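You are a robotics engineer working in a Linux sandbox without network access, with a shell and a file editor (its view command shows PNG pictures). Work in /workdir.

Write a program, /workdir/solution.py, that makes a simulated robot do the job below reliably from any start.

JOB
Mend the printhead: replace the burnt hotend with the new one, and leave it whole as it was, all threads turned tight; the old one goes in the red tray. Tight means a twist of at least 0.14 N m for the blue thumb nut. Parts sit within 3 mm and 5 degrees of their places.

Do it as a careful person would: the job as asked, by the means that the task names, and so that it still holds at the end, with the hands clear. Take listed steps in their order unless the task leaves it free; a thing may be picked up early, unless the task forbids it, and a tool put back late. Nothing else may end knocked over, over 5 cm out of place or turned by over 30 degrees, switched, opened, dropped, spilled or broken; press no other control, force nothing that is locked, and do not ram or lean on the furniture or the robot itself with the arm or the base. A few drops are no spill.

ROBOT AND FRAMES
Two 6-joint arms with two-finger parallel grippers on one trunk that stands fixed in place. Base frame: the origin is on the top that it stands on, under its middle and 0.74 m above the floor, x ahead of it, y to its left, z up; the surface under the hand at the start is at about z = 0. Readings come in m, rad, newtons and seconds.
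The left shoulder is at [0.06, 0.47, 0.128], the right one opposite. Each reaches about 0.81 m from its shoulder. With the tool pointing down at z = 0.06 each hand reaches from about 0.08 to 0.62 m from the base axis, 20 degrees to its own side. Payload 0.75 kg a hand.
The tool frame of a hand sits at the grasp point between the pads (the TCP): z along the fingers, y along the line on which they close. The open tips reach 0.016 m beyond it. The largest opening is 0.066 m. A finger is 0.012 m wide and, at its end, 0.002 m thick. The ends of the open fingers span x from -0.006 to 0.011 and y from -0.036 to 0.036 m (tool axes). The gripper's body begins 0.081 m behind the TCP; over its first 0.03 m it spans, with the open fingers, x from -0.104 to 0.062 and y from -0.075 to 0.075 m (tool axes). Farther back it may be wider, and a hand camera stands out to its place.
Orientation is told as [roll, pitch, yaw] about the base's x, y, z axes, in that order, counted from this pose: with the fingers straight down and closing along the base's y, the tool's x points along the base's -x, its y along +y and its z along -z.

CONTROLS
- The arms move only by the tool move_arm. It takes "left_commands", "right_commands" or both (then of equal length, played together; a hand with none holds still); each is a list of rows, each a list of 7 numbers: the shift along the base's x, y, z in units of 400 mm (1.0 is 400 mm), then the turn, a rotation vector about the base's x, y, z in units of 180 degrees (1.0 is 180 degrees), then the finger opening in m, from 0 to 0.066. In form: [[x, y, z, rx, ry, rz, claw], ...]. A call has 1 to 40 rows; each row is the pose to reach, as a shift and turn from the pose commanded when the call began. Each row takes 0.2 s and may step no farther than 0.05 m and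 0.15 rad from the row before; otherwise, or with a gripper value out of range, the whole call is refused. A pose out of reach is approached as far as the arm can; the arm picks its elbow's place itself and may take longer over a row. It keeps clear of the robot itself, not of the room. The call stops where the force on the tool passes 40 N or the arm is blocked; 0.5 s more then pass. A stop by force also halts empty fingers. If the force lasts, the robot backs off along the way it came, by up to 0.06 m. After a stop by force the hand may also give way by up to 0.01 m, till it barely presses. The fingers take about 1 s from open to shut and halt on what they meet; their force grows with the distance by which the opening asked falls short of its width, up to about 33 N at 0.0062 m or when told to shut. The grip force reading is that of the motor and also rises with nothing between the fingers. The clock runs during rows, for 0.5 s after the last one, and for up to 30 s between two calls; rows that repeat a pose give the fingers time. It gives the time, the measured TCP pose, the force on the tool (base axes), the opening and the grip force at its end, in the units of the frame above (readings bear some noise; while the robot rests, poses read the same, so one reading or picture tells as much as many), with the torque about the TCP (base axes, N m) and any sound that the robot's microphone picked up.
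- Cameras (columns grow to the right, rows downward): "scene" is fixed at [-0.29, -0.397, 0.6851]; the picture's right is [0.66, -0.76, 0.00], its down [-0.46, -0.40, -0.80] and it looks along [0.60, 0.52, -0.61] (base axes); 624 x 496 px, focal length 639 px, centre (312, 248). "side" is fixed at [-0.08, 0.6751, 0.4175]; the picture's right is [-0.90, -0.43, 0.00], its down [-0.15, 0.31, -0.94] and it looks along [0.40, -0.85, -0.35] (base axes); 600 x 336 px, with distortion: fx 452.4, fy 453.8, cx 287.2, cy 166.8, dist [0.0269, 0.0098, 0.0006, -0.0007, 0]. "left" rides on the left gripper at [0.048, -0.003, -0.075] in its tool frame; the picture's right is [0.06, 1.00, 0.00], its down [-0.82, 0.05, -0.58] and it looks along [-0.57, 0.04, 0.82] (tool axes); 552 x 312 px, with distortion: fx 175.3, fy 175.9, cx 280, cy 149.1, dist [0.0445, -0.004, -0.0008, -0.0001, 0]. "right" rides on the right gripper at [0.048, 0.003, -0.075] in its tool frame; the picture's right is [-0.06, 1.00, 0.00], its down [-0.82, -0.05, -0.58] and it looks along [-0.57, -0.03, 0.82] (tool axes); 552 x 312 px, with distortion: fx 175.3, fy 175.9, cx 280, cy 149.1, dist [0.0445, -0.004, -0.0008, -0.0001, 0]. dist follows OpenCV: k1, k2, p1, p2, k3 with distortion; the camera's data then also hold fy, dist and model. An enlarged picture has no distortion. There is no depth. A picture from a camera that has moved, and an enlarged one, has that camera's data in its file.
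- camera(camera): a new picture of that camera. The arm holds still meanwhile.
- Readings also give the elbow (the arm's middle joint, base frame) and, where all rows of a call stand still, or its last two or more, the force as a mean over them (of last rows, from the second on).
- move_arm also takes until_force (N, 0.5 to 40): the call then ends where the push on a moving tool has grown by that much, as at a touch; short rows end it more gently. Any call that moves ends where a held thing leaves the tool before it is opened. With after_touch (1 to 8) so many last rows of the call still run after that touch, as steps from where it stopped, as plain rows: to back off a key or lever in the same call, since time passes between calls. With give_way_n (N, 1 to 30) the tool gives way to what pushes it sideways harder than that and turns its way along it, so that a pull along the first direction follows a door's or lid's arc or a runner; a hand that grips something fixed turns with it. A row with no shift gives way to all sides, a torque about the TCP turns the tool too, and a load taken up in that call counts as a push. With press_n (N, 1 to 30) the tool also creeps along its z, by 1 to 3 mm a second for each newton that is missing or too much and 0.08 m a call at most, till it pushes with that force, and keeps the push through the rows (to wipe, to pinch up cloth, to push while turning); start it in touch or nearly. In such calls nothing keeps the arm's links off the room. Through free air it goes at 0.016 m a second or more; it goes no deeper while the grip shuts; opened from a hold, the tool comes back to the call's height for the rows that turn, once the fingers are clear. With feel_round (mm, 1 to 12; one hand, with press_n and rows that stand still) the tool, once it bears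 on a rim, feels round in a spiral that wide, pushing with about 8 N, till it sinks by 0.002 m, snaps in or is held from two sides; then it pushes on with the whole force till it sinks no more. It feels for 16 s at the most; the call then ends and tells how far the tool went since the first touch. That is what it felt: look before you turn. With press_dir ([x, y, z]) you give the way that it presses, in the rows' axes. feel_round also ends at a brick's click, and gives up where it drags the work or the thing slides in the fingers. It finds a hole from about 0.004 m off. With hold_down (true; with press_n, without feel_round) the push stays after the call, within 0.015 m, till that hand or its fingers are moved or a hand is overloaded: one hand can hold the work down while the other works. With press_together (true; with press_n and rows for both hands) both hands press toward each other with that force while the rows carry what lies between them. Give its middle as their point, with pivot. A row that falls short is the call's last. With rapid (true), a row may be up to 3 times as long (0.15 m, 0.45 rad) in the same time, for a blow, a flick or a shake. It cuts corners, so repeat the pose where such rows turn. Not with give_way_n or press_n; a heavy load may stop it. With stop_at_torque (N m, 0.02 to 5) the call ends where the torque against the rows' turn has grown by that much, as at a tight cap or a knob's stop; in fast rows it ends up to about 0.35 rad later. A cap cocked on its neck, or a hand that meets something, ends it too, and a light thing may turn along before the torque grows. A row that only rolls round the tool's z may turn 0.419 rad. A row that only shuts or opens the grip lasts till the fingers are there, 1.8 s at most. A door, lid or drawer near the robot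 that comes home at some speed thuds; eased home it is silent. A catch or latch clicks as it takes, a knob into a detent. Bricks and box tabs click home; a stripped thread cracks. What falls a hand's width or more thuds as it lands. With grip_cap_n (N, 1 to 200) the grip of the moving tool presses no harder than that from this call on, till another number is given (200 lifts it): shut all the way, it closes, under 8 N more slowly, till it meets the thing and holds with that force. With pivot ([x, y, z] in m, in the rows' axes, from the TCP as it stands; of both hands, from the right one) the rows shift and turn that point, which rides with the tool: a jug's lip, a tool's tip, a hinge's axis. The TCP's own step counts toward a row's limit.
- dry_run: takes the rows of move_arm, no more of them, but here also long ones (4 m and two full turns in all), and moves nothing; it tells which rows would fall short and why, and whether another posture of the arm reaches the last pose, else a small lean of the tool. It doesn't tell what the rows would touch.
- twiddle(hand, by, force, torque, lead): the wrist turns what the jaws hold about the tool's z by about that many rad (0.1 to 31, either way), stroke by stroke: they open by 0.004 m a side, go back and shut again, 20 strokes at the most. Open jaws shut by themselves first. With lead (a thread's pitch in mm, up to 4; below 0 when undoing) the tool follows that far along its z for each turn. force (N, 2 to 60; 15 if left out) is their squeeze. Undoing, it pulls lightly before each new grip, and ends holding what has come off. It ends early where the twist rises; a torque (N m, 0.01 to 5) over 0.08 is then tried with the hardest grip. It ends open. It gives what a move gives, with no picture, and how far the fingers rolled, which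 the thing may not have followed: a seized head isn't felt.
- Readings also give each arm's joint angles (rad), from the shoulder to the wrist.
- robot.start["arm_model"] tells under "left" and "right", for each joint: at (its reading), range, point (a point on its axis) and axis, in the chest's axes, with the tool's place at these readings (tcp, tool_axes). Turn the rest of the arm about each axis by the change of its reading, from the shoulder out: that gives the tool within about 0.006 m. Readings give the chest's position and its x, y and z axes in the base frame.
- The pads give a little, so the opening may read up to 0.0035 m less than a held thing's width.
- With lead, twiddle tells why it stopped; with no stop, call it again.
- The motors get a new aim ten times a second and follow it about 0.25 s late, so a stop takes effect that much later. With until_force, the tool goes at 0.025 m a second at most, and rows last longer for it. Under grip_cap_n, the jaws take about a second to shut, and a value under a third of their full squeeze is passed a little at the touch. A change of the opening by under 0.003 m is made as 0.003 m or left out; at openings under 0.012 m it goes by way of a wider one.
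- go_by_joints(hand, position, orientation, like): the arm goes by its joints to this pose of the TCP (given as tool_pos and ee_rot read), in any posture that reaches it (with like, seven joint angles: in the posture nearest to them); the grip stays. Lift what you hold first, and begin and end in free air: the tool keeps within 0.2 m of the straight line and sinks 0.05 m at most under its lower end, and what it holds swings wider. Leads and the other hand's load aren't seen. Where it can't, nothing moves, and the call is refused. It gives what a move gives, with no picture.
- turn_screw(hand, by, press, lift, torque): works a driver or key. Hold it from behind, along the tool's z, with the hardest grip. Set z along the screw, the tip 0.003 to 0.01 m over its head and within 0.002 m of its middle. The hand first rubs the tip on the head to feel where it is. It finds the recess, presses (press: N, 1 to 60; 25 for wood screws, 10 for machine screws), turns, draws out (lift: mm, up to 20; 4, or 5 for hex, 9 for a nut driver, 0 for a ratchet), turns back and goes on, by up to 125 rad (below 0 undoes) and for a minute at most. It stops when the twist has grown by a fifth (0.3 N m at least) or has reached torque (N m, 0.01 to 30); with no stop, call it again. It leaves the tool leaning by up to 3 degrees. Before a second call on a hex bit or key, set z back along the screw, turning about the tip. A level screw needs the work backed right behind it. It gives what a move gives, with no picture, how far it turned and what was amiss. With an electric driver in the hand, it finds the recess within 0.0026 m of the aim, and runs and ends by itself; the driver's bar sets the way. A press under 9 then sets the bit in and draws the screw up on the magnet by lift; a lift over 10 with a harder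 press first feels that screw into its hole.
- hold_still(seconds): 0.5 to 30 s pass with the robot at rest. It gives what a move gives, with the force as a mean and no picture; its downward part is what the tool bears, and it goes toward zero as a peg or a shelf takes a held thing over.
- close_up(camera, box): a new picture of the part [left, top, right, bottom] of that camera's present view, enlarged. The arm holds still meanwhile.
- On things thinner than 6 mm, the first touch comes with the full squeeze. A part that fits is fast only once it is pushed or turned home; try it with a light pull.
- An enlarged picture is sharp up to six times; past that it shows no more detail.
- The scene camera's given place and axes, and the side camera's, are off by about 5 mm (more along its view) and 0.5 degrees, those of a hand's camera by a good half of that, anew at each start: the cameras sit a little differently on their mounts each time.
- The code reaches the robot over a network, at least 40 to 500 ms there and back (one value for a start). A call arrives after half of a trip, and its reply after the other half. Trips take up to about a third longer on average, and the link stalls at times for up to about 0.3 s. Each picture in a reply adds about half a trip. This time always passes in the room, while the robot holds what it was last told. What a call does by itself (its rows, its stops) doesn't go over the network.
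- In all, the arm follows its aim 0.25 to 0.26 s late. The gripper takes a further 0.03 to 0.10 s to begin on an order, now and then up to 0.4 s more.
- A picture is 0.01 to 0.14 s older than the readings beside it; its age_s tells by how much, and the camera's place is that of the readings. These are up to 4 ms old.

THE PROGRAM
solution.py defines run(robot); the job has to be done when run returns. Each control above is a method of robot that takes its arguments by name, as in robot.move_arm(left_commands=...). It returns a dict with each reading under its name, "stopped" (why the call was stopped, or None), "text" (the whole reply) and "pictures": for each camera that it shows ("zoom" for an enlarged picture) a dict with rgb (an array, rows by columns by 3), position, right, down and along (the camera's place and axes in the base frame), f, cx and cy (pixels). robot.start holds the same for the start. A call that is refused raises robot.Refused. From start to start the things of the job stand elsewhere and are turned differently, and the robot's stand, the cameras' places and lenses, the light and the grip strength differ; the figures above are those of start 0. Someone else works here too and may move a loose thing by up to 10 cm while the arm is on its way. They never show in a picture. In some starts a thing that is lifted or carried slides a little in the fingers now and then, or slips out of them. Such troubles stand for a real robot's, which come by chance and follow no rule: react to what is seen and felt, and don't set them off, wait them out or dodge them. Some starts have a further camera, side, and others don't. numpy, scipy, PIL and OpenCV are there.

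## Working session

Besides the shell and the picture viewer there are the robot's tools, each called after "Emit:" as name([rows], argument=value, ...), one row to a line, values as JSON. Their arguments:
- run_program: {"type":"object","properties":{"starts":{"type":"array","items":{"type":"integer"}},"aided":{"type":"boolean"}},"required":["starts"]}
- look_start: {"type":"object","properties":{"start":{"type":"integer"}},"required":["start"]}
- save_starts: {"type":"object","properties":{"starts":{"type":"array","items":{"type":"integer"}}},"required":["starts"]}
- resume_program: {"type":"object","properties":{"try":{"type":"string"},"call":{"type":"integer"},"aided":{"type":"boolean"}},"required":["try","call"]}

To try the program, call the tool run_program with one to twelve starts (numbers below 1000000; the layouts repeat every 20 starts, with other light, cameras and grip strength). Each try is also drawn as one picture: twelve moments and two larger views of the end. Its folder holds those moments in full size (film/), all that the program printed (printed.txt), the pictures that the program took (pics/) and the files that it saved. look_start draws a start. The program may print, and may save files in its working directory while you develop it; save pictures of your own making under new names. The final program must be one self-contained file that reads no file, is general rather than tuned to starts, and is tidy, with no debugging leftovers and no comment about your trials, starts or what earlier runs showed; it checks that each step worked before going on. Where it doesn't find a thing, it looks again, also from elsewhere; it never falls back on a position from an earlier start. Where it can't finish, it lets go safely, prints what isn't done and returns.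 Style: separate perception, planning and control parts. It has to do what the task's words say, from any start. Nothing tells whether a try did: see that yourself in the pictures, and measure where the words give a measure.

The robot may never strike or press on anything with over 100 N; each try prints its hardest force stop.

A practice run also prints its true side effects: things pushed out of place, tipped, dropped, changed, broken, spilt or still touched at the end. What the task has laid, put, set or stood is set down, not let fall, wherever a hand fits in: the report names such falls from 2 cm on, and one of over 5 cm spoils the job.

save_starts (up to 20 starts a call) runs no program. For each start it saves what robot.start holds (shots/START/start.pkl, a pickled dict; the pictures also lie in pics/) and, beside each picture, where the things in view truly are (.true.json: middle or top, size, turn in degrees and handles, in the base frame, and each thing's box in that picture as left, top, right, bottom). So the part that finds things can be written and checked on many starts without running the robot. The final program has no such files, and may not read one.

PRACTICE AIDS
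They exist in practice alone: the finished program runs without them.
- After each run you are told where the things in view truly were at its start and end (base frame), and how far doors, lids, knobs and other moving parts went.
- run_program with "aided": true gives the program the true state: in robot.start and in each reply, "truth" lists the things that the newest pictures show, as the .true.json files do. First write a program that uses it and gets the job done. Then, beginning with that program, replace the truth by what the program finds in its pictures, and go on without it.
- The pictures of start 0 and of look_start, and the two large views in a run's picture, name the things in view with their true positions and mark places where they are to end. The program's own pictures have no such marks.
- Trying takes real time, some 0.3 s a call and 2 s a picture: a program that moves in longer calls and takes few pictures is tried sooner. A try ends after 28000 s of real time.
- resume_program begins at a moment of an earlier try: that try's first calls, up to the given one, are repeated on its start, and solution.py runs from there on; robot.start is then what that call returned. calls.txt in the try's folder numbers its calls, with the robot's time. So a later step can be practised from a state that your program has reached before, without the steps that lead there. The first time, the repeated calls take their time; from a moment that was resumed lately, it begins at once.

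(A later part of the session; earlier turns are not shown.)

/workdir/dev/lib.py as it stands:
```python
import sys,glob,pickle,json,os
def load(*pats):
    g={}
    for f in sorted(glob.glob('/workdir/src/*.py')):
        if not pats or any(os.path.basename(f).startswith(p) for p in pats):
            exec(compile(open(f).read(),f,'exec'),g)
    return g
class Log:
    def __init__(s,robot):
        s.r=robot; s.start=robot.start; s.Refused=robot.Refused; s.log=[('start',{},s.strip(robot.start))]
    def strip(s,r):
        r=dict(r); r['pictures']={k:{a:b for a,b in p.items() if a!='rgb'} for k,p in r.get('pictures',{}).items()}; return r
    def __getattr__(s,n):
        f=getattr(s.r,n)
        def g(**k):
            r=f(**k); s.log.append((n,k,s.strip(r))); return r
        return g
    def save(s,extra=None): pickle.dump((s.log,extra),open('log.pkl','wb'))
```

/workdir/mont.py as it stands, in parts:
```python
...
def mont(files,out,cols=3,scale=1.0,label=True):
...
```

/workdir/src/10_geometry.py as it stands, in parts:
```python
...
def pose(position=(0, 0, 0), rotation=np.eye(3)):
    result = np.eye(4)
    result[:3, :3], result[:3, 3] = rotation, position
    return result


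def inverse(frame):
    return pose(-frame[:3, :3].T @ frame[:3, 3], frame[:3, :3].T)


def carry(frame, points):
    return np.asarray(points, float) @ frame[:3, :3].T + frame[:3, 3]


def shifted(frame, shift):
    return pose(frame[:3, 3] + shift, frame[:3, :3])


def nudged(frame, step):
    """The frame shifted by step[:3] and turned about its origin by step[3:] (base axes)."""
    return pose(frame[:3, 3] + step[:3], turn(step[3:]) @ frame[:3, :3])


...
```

View /workdir/view/a.png

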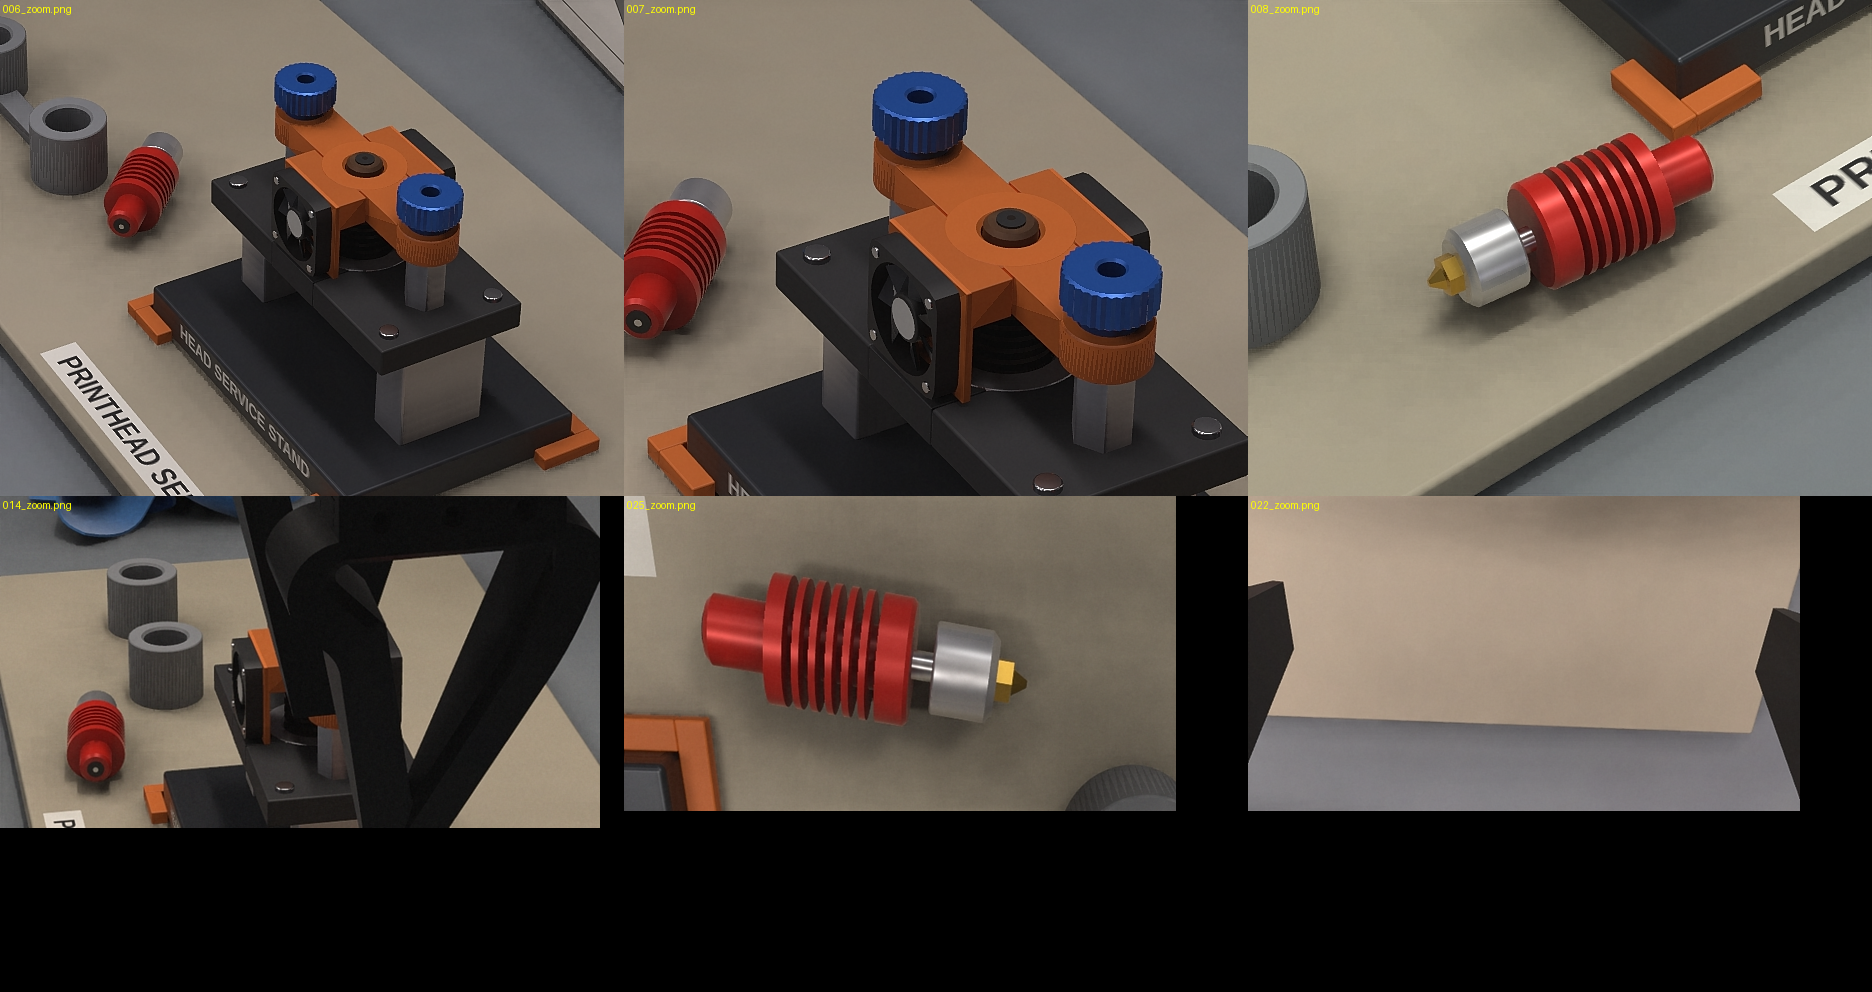

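View /workdir/view/b.png

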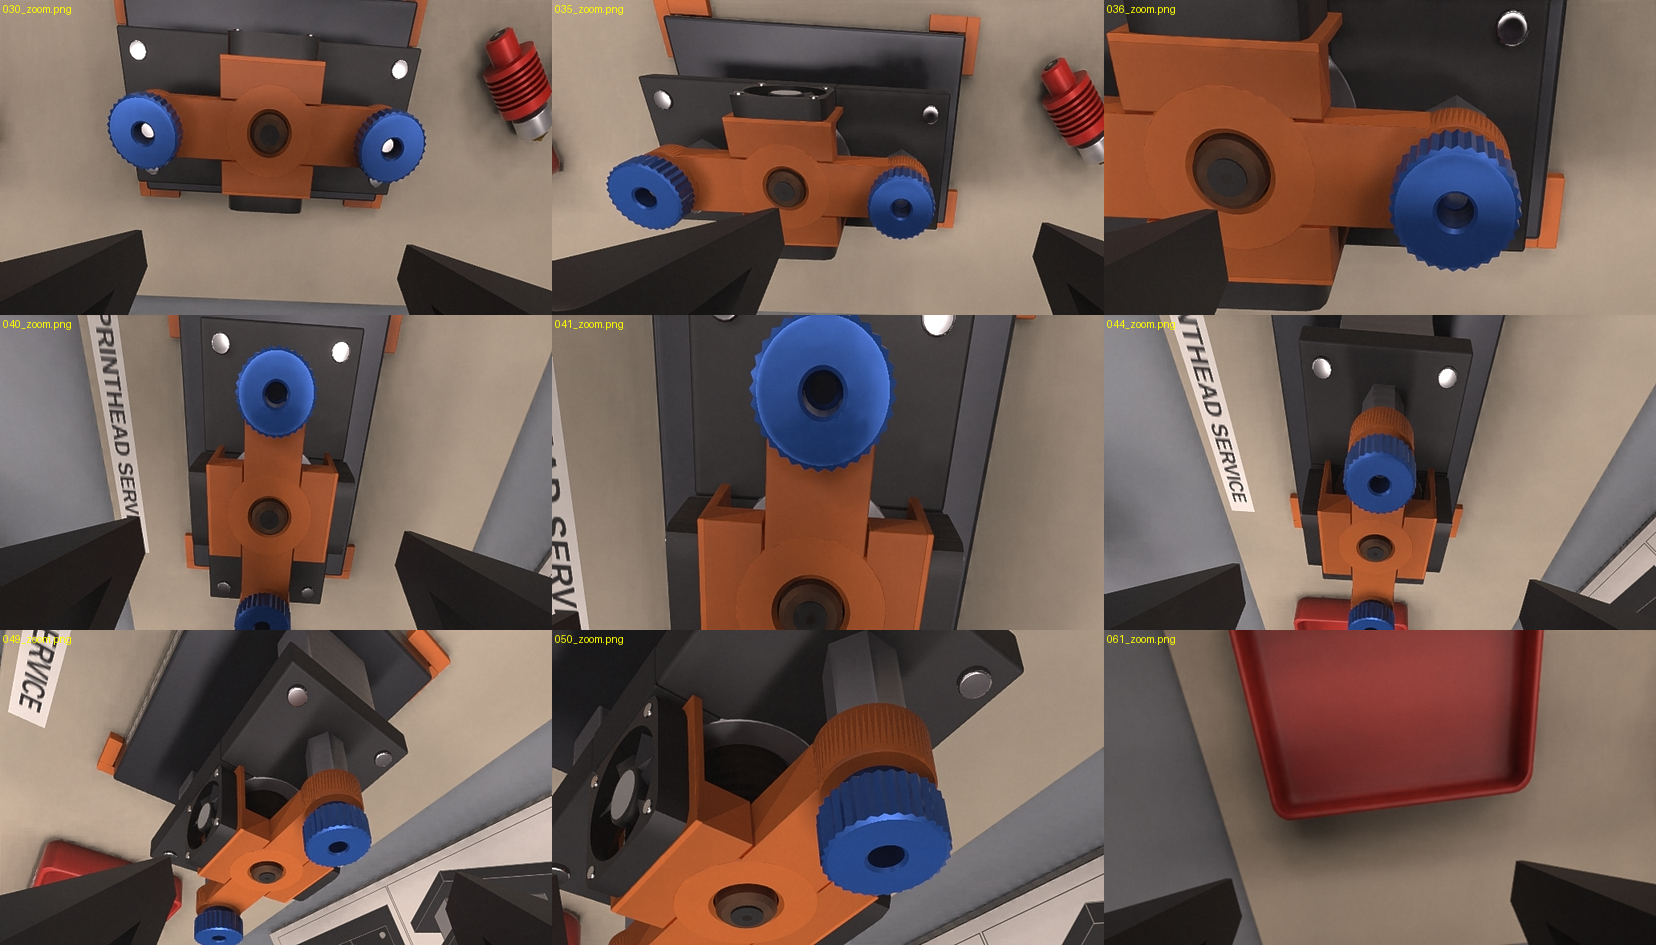

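```bash
cd /workdir; cat > src/20_solids.py <<'E'


# ======================================================================================
# Shapes: every thing is a few convex solids, each of one paint
# ======================================================================================

PAINTS = {
    "nothing": (128, 128, 128), "finger": (28, 27, 27), "table": (115, 120, 130),
    "board": (160, 148, 125), "label": (205, 200, 192), "grey": (100, 100, 105),
    "black": (45, 45, 48), "steel": (135, 135, 138), "burnt": (58, 44, 35),
    "orange": (185, 95, 42), "blue": (35, 70, 150), "red": (160, 40, 38),
    "bore": (14, 20, 40), "brass": (170, 130, 45),
}
PAINT = {name: index for index, name in enumerate(PAINTS)}


class Solid:
    """The convex hull of some corners (in mm). Edges of a rough solid are not measured."""

    def __init__(self, corners, paint, rough=False):
        self.corners = np.array(corners, float) * MM
        self.paint, self.rough = PAINT[paint], rough
        hull = ConvexHull(self.corners)
        self.planes = hull.equations[np.unique(hull.equations.round(7), axis=0, return_index=True)[1]]
        self.middle = (self.corners.min(axis=0) + self.corners.max(axis=0)) / 2
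        self.radius = np.linalg.norm(self.corners - self.middle, axis=1).max()
        face, corner = np.nonzero(hull.neighbors > np.arange(len(hull.neighbors))[:, None])
        normals = hull.equations[np.c_[face, hull.neighbors[face, corner]], :3]
        ends = np.c_[hull.simplices[face, (corner + 1) % 3], hull.simplices[face, (corner + 2) % 3]]
        flatness = (normals[:, 0] * normals[:, 1]).sum(axis=1)
        self.edges, self.edge_normals = ends[flatness < 0.99999], normals[flatness < 0.99999]

    def entry(self, origin, rays):
        """How far each unit ray goes before it enters the solid (inf where it misses)."""
        result = np.full(len(rays), np.inf)
        offset = self.middle - origin
        near = np.flatnonzero(offset @ offset - (rays @ offset) ** 2 < self.radius ** 2)
        slope = rays[near] @ self.planes[:, :3].T
        reach = -(self.planes[:, :3] @ origin + self.planes[:, 3]) / (slope + 1e-15)
        enter = np.where(slope < 0, reach, -np.inf).max(axis=1)
        leave = np.where(slope < 0, np.inf, reach).min(axis=1)
        hit = (enter < leave) & (enter > 0)
        result[near[hit]] = enter[hit]
        return result

    def distance(self, points):
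        """A lower bound on the distance of each point from the solid, below zero inside."""
        return (points @ self.planes[:, :3].T + self.planes[:, 3]).max(axis=1)


def block(xs, ys, zs, paint, rough=False):
    return Solid(list(itertools.product(xs, ys, zs)), paint, rough)


def drum(profile, paint, at=(0, 0), sides=36, rough=False):
    """A solid of revolution about z from (radius, height) pairs."""
    angles = np.arange(sides) * 2 * np.pi / sides
    return Solid([(at[0] + radius * np.cos(a), at[1] + radius * np.sin(a), height)
                  for radius, height in profile for a in angles], paint, rough)


def rod(radius, zs, paint, at=(0, 0), sides=36, rough=False):
    return drum([(radius, z) for z in zs], paint, at, sides, rough)


def slab(half_x, half_y, corner, zs, paint, at=(0, 0), rough=False):
    """A block with rounded upright edges."""
    angles = (np.arange(20) + 0.5) * np.pi / 10
    reach = corner / np.cos(np.pi / 20)
    return Solid([(at[0] + np.sign(np.cos(a)) * (half_x - corner) + reach * np.cos(a),
                   at[1] + np.sign(np.sin(a)) * (half_y - corner) + reach * np.sin(a), z)
                  for a in angles for z in zs], paint, rough)


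class Body:
    """A shape at its believed pose.

    slack is how far that belief may be off (three shifts, three turns, base axes); a body
    without slack is taken as known. A body that rides moves with the hand's camera.
    """

    def __init__(self, name, solids, frame, slack=None, rides=False):
        self.name, self.solids, self.pose = name, solids, np.array(frame)
        self.slack = None if slack is None else np.array(slack, float)
        self.rides = rides

    @property
    def position(self):
        return self.pose[:3, 3].copy()

    @property
    def axis(self):
        return self.pose[:3, 2].copy()

    def entry(self, origin, rays):
        """Range and paint of what each ray meets first on this body."""
        local_origin, local_rays = carry(inverse(self.pose), origin), rays @ self.pose[:3, :3]
        ranges = np.array([solid.entry(local_origin, local_rays) for solid in self.solids])
        first = ranges.argmin(axis=0)
        return ranges.min(axis=0), np.array([solid.paint for solid in self.solids])[first]

    def distance(self, points):
        local = carry(inverse(self.pose), points)
        return np.min([solid.distance(local) for solid in self.solids], axis=0)


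def slack(shift_mm, turn_deg, rise_mm=None, tilt_deg=None):
    """Uncertainty of a pose; height and tilt may be known better or worse than the rest."""
    rise_mm = shift_mm if rise_mm is None else rise_mm
    tilt_deg = turn_deg if tilt_deg is None else tilt_deg
    return np.r_[np.array([shift_mm, shift_mm, rise_mm]) * MM,
                 np.array([tilt_deg, tilt_deg, turn_deg]) * DEG]


def cast(bodies, origin, rays):
    """Range, paint and body number of what each ray meets first."""
    ranges, paints = map(np.array, zip(*(body.entry(origin, rays) for body in bodies)))
    owner = ranges.argmin(axis=0)
    nearest = ranges.min(axis=0)
    paint = np.where(np.isinf(nearest), PAINT["nothing"], paints[owner, np.arange(len(rays))])
    return nearest, paint, np.where(np.isinf(nearest), -1, owner)
E
cat > src/40_fitting.py <<'E'


# ======================================================================================
# Perception, part 1: pictures, and fitting shapes to the edges in them
# ======================================================================================

def tones(rgb):
    """Two colour ratios and the brightness, as logarithms: their steps ignore the light."""
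    level = np.log(np.asarray(rgb, np.float32) + 12)
    return np.stack([level[..., 0] - level[..., 1], level[..., 2] - level[..., 1],
                     0.5 * level.mean(axis=-1)], axis=-1)


PAINT_TONES = tones(list(PAINTS.values()))


class Picture:
    """A picture without lens distortion, and the place that was read for its camera."""

    def __init__(self, data):
        self.focal = np.array([data["f"], data.get("fy", data["f"])], float)
        self.centre = np.array([data["cx"], data["cy"]], float)
        self.rgb = np.ascontiguousarray(data["rgb"])
        if "dist" in data:
            matrix = np.r_[np.c_[np.diag(self.focal), self.centre], [[0, 0, 1]]]
            maps = cv2.initUndistortRectifyMap(matrix, np.array(data["dist"], float), None, matrix,
                                               self.rgb.shape[1::-1], cv2.CV_32FC1)
            self.rgb = cv2.remap(self.rgb, *maps, cv2.INTER_LINEAR, borderMode=cv2.BORDER_REPLICATE)
        self.size = np.array(self.rgb.shape[1::-1])
        axes = np.array([data["right"], data["down"], data["along"]]).T
        self.read_pose = pose(data["position"], Rotation.from_matrix(axes).as_matrix())
        self.smooth = cv2.GaussianBlur(self.rgb.astype(np.float32), (0, 0), 0.7)

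    def project(self, camera, points):
        local = carry(inverse(camera), points)
        depth = np.maximum(local[..., 2:], 1e-4)
        return local[..., :2] / depth * self.focal + self.centre, depth[..., 0]

    def rays(self, camera, pixels):
        flat = (np.asarray(pixels, float) - self.centre) / self.focal
        local = np.concatenate([flat, np.ones_like(flat[..., :1])], axis=-1)
        return local / np.linalg.norm(local, axis=-1, keepdims=True) @ camera[:3, :3].T

    def shows(self, pixels, margin=0.0):
        return np.all((pixels >= margin) & (pixels <= self.size - 1 - margin), axis=-1)

    def sample(self, pixels):
        pixels = pixels.astype(np.float32)
        return cv2.remap(self.smooth, pixels[..., 0], pixels[..., 1], cv2.INTER_LINEAR,
                         borderMode=cv2.BORDER_REPLICATE)


class Outline:
    """Points on the bodies' visible edges in one picture, and where the picture has them."""

    SPACING = 6.0
    CHOICES = 3

    def __init__(self, picture, camera, bodies, measured):
        self.picture = picture
        found = [self._along_edges(camera, body, number, solid)
                 for number, body in enumerate(bodies) if measured[number]
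                 for solid in body.solids if not solid.rough]
        self.local, self.owner, self.paint, self.pixels, self.normals = map(np.concatenate, zip(*found))
        self._keep_visible(camera, bodies)

    def _along_edges(self, camera, body, number, solid):
        eye = carry(inverse(body.pose), camera[:3, 3])
        ends = solid.corners[solid.edges]
        facing = np.einsum("efk,ek->ef", solid.edge_normals, eye - ends[:, 0]) > 0
        ends = ends[facing[:, 0] != facing[:, 1]]
        _, depth = self.picture.project(camera, carry(body.pose, ends))
        lengths = np.linalg.norm(ends[:, 1] - ends[:, 0], axis=1)
        counts = np.minimum(lengths * self.picture.focal[0] / np.maximum(depth.mean(axis=1), 0.05)
                            / self.SPACING, 300)
        total = np.r_[0, np.cumsum(counts)]
        marks = np.arange(0.5, total[-1])
        edge = np.searchsorted(total, marks) - 1
        span = ends[edge, 1] - ends[edge, 0]
        local = ends[edge, 0] + span * ((marks - total[edge]) / counts[edge])[:, None]
        pixels, depth = self.picture.project(camera, carry(body.pose, local))
        ahead, _ = self.picture.project(camera, carry(body.pose, local + 1e-3 * span))
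        normals = (ahead - pixels)[:, ::-1] * [1, -1]
        normals /= np.linalg.norm(normals, axis=1, keepdims=True) + 1e-12
        keep = self.picture.shows(pixels, 4) & (depth > 0.02)
        return (local[keep], np.full(keep.sum(), number), np.full(keep.sum(), solid.paint),
                pixels[keep], normals[keep])

    def _keep_visible(self, camera, bodies):
        """Keeps the points that nothing hides and that part two paints of some contrast."""
        eye = camera[:3, 3]
        offsets = np.array([0, -0.5, 0.5, -2.0, 2.0])[:, None, None] * self.normals
        rays = self.picture.rays(camera, (self.pixels + offsets).reshape(-1, 2))
        ranges, paints, _ = (values.reshape(5, -1) for values in cast(bodies, eye, rays))
        self.ranges = np.linalg.norm(self.points(bodies) - eye, axis=1)
        self.sides = paints[1:3].T
        contrast = np.linalg.norm(PAINT_TONES[paints[2]] - PAINT_TONES[paints[1]], axis=1)
        by_finger = (paints == PAINT["finger"]).any(axis=0) & (self.paint != PAINT["finger"])
        keep = ((ranges[0] > self.ranges - 0.3 * MM) & (contrast > 0.2) & ~by_finger
                & (paints[1] == paints[3]) & (paints[2] == paints[4])
                & (paints[1:3] == self.paint).any(axis=0) & (paints != PAINT["nothing"]).all(axis=0))
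        for name in ("local", "owner", "paint", "pixels", "normals", "sides", "ranges"):
            setattr(self, name, getattr(self, name)[keep])

    def points(self, bodies):
        frames = np.array([body.pose for body in bodies])[self.owner]
        return np.einsum("nij,nj->ni", frames[:, :3, :3], self.local) + frames[:, :3, 3]

    def scan(self, reach):
        """Rates each offset across each edge by how well its colours fit the two paints."""
        self.offsets = np.arange(-reach, reach + 1)
        steps = np.arange(-reach - 2, reach + 3)[None, :, None]
        line = self.pixels[:, None] + steps * self.normals[:, None]
        tangent = self.normals[:, None, ::-1] * [1, -1]
        colours = sum(self.picture.sample(line + k * tangent) for k in (-1.2, 0, 1.2)) / 3
        seen = tones(colours)
        before, after = (seen[:, :-4] + seen[:, 1:-3]) / 2, (seen[:, 3:-1] + seen[:, 4:]) / 2
        wanted = PAINT_TONES[self.sides][:, None]
        change = wanted[:, :, 1] - wanted[:, :, 0]
        size = np.linalg.norm(change, axis=-1)
        along = ((after - before) * change).sum(axis=-1) / size
        across = np.sqrt(np.maximum(((after - before) ** 2).sum(axis=-1) - along ** 2, 0))
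        off_colour = sum(np.maximum(np.linalg.norm((side - wanted[:, :, k])[..., :2], axis=-1) - 0.25
                                    - 0.4 * np.linalg.norm(wanted[:, :, k, :2], axis=-1), 0)
                         for k, side in enumerate((before, after)))
        self.rating = np.tanh(1.5 * (along - 0.5 * across) / size - 2 * off_colour)
        self.rating[~self.picture.shows(line[:, 2:-2], 1)] = 0
        self.slope = np.linalg.norm(colours[:, 3:-1] - colours[:, 1:-3], axis=-1)

    def pick_candidates(self):
        """The few best edges on each scan line, to a fraction of a pixel."""
        left, here, right = self.slope[:, :-2], self.slope[:, 1:-1], self.slope[:, 2:]
        peak = (here > left) & (here >= right) & (self.rating[:, 1:-1] > 0.3)
        merit = np.where(peak, self.rating[:, 1:-1], 0)
        exact = self.offsets[1:-1] + 0.5 * (right - left) / np.maximum(2 * here - left - right, 1e-6)
        best = np.argsort(-merit, axis=1)[:, :self.CHOICES]
        self.merit = np.take_along_axis(merit, best, axis=1)
        self.found = np.where(self.merit > 0, np.take_along_axis(exact, best, axis=1), 1e4)

    def noise(self):
        """The misfit in pixels that a good match has, from picture and shape together."""
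        return np.hypot(0.5, 0.15 * MM * self.picture.focal[0] / self.ranges)

    def misfit(self, camera, bodies, tolerance):
        """Each point's distance from its likeliest edge, and the weight that this deserves."""
        pixels, _ = self.picture.project(camera, self.points(bodies))
        gaps = self.found - ((pixels - self.pixels) * self.normals).sum(axis=1)[:, None]
        width = np.maximum(tolerance, 1.5 * self.noise())[:, None]
        trust = self.merit / (1 + (gaps / width) ** 2) ** 2
        rows, choice = np.arange(len(gaps)), trust.argmax(axis=1)
        return gaps[rows, choice], trust[rows, choice]

    def gradient(self, camera, bodies):
        """The points, and how fast each crosses its edge in the picture as it shifts."""
        points = self.points(bodies)
        local = carry(inverse(camera), points)
        flat = self.normals * self.picture.focal / local[:, 2:]
        depthwise = -(flat * local[:, :2]).sum(axis=1) / local[:, 2]
        return points, np.c_[flat, depthwise] @ camera[:3, :3].T


class Fit:
    """Moves a camera and the bodies that have slack until their edges lie on the pictures'."""

    REDUNDANCY = 6.0

    def __init__(self, pictures, camera, camera_slack, bodies, only=None):
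        self.pictures, self.bodies = pictures, bodies
        self.camera, self.camera_slack = np.array(camera), camera_slack
        self.measured = [only is None and body.name != "fingers" or only is not None and body in only
                         for body in bodies]
        self.free = [n for n, body in enumerate(bodies) if body.slack is not None and self.measured[n]]
        self.travel = np.zeros(6 * (1 + len(self.free)))
        self.outlines, self.spread = [], None

    def run(self, reaches):
        """reaches: how far from the expected edges to search in each round, in metres."""
        for reach in reaches:
            self._trace(reach)
            for share in (0.6, 0.4, 0.25, 0.15, 0.1):
                self._improve(share)
        return self

    def _trace(self, reach):
        outlines = [Outline(p, self.camera, self.bodies, self.measured) for p in self.pictures]
        self.outlines = [outline for outline in outlines if len(outline.owner)]
        for outline in self.outlines:
            pixels = reach * outline.picture.focal[0] / np.median(outline.ranges)
            outline.scan(int(np.clip(pixels, 3, 80)))
            outline.pick_candidates()

    def _improve(self, share):
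        limits = np.concatenate([np.full(6, 1e-9) if self.camera_slack is None else self.camera_slack]
                                + [self.bodies[n].slack for n in self.free])
        normal = np.diag(1 / np.maximum(limits, 1e-9) ** 2)
        pull = -normal @ self.travel
        for outline in self.outlines:
            gaps, trust = outline.misfit(self.camera, self.bodies, share * outline.offsets[-1])
            points, gradient = outline.gradient(self.camera, self.bodies)
            rows = np.zeros((len(gaps), len(self.travel)))
            stays = ~np.array([body.rides for body in self.bodies])[outline.owner]
            rows[stays, :6] = -np.c_[gradient, np.cross(points - self.camera[:3, 3], gradient)][stays]
            for k, number in enumerate(self.free, 1):
                mine, pivot = outline.owner == number, self.bodies[number].position
                rows[mine, 6 * k:6 * k + 6] = np.c_[gradient, np.cross(points - pivot, gradient)][mine]
            weight = trust / outline.noise() ** 2 / self.REDUNDANCY
            normal += rows.T @ (rows * weight[:, None])
            pull += rows.T @ (weight * gaps)
        covariance = np.linalg.inv(normal)
        self.spread = np.sqrt(np.diag(covariance))
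        self._apply(covariance @ pull)

    def _apply(self, step):
        self.travel += step
        for k, number in enumerate(self.free, 1):
            self.bodies[number].pose = nudged(self.bodies[number].pose, step[6 * k:6 * k + 6])
        self.move_camera(nudged(self.camera, step[:6]))

    def move_camera(self, camera):
        for body in self.bodies:
            if body.rides:
                body.pose = camera @ inverse(self.camera) @ body.pose
        self.camera = camera

    def support(self, *bodies):
        """The share of these bodies' edge points that lie on a real edge, and their number."""
        numbers = [n for n, body in enumerate(self.bodies) if body in bodies]
        good = total = 0
        for outline in self.outlines:
            gaps, _ = outline.misfit(self.camera, self.bodies, 0)
            mine = np.isin(outline.owner, numbers)
            good += np.sum(np.abs(gaps[mine]) < 2.5 * outline.noise()[mine])
            total += mine.sum()
        return good / max(total, 1), int(good)
E
cat > dev/model.py <<'E'
import lib
globals().update(lib.load('10','20','40'))
from PIL import Image
D0=dict(bx=45,by=65,bz=12,px=28,py=55,pz0=50,pz1=58,sx=20,sy=47,sr=3,sz=59.5,qx=18,qy0=36,qy1=52,
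 kx0=47,kx1=53,ky0=67,ky1=73,kxe=31,kye=51,kz=4, ringr=17,ringz=59,hexr=6.5,hexz=80,stud=38,
 ax=8,az0=80,az1=90,br=10,cx=21,cy=13,cx0=19,cz0=61,fx=27,fy=12.5,fz0=62,fz1=87,hole=7.5,
 nr=9.8,nz0=94,nz1=103,nk=7,nh=3.2,
 Bx=110,By=300,Bo=15,lx0=-88,lx1=-72,ly=60, hx=-45,hy0=170,hy1=230,hr=15,hz=26,hi=8.5,
 tx=45,ty=60,tz=24,tc=7,tw=3,
 e0=5,e1=17,er=8,e2=21,e3=48,fr=11,cr=6,e4=60,ech=1.5,ecr=4.5)
def stand(d):
    g=type('o',(),d); S=[block((-g.bx,g.bx),(-g.by,g.by),(0,g.bz),'black'),block((-g.px,g.px),(-g.py,g.py),(g.pz0,g.pz1),'black'),rod(g.ringr,(g.pz1,g.ringz),'steel')]
    for s in (-1,1):
        S+=[block((-g.qx,g.qx),(s*g.qy0,s*g.qy1),(g.bz,g.pz0),'steel'),rod(g.hexr,(g.pz1,g.hexz),'steel',(0,s*g.stud),6),rod(2.5,(g.hexz,97),'steel',(0,s*g.stud),16)]
        S+=[rod(g.sr,(g.pz1,g.sz),'steel',(t*g.sx,s*g.sy),16) for t in (-1,1)]
    return S
def cover(d):
    g=type('o',(),d); S=[block((-g.ax,g.ax),(-g.stud,g.stud),(g.az0,g.az1),'orange'),block((-g.cx,g.cx),(-g.cy,g.cy),(g.az0,g.az1),'orange'),rod(g.hole,(g.az1,g.az1+.05),'burnt')]
    for s in (-1,1):
        S+=[rod(g.br,(g.az0,g.az1),'orange',(0,s*g.stud)),block((s*g.cx0,s*g.cx),(-g.cy,g.cy),(g.cz0,g.az1),'orange'),block((s*g.cx,s*g.fx),(-g.fy,g.fy),(g.fz0,g.fz1),'black')]
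    return S
def nut(d):
    g=type('o',(),d); return [rod(g.nr,(g.nz0,g.nz1),'blue'),rod(g.nk,(g.az1,g.nz0),'blue'),rod(g.nh,(g.nz1,g.nz1+.05),'bore',sides=20)]
def board(d):
    g=type('o',(),d); S=[block((g.Bo-g.Bx,g.Bo+g.Bx),(-g.By,g.By),(-12,0),'board'),block((g.lx0,g.lx1),(-g.ly,g.ly),(0,.1),'label'),block((-500,700),(-900,900),(-40,-12),'table',True)]
    for s in (-1,1):
        for t in (-1,1):
            S+=[block((s*g.kx0,s*g.kx1),(t*g.kye,t*g.ky1),(0,g.kz),'orange'),block((s*g.kxe,s*g.kx1),(t*g.ky0,t*g.ky1),(0,g.kz),'orange')]
    for y in (g.hy0,g.hy1): S+=[rod(g.hr,(0,g.hz),'grey',(g.hx,y))]
    S+=[block((g.hx-4,g.hx+4),(g.hy0,g.hy1),(0,4),'grey',True)]
    return S
def tray(d):
    g=type('o',(),d); return [slab(g.tx,g.ty,g.tc,(0,g.tz),'red')]
def hotend(d,paint='red'):
    g=type('o',(),d); o=30.5
    return [drum([(0.5,-o),(3.3,3-o),(3.3,g.e0-o)],'brass',sides=12,rough=True),rod(g.er,(g.e0-o,g.e1-o),'steel'),rod(2,(g.e1-o,g.e2-o),'steel',sides=12,rough=True),rod(g.fr,(g.e2-o,g.e3-o),paint),
      drum([(g.cr,g.e3-o),(g.cr,g.e4-g.ech-o),(g.ecr,g.e4-o)],paint),rod(3,(g.e4-o,61-o),'black',sides=12,rough=True)]
def loadpic(f):
    d=json.load(open(f.replace('.png','.json'))); d['rgb']=np.array(Image.open(f).convert('RGB')); return Picture(d)
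import json
def overlay(pic,camera,bodies,fit=None,scale=1,meas=None):
    im=cv2.resize(pic.rgb,None,fx=scale,fy=scale,interpolation=cv2.INTER_CUBIC)
    o=Outline(pic,camera,bodies,meas or [True]*len(bodies))
    if len(o.owner):
        o.scan(6); o.pick_candidates(); g,t=o.misfit(camera,bodies,0)
        for p,gg,n in zip(o.pixels,g,o.noise()):
            cv2.circle(im,tuple(int(x) for x in ((p+.5)*scale-.5)*16),16,(0,255,0) if abs(gg)<2.5*n else (255,255,0) if abs(gg)<7 else (255,0,255),-1,cv2.LINE_AA,4)
    return Image.fromarray(im)
E
cat > dev/t1.py <<'E'
import sys; sys.path.insert(0,'/workdir/dev'); sys.path.insert(0,'/workdir')
from model import *; from mont import mont
import time
def world(d,P):
    O=pose([*P,0.012])
    return [Body('board',board(d),O),Body('stand',stand(d),O),Body('cover',cover(d),O),Body('n1',nut(d),shifted(O,[0,d['stud']*MM,0])),Body('n2',nut(d),shifted(O,[0,-d['stud']*MM,0])),
      Body('old',hotend(d,'burnt'),shifted(O,[0,0,0.0625])),Body('tray',tray(d),shifted(O,[-0.015,-0.205,0]))]
if __name__=='__main__':
  ims=[]
  for run,P in (('006_start25',(0.235,0.07)),('006_start4',(0.285,-0.03))):
    B=world(D0,P)
    pics=[loadpic(f'/workdir/runs/{run}/pics/{n:03d}_zoom.png') for n in (5,6,7,9)]
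    t=time.time()
    F=Fit(pics[:1],pics[0].read_pose,slack(5,0.6),B).run([0.02,0.01])
    F=Fit(pics[:3],F.camera,slack(5,0.6),B).run([0.005,0.003]); print(time.time()-t,[F.support(b) for b in B])
    ims+=[overlay(p,F.camera,B) for p in (pics[0],pics[1],pics[3])]
  mont(ims,'/workdir/view/a.png',3)
E
python3 dev/t1.py
```

```text
0.17763328552246094 [(np.float64(0.6566455696202531), 415), (np.float64(0.4484605087014726), 335), (np.float64(0.4209486166007905), 213), (np.float64(0.48226950354609927), 68), (np.float64(0.4966887417218543), 75), (np.float64(0.0), 0), (np.float64(0.48), 36)]
0.173814058303833 [(np.float64(0.6679611650485436), 344), (np.float64(0.4177071509648127), 368), (np.float64(0.3883495145631068), 200), (np.float64(0.5273972602739726), 77), (np.float64(0.3219178082191781), 47), (np.float64(0.0), 0), (np.float64(0.6), 51)]
```

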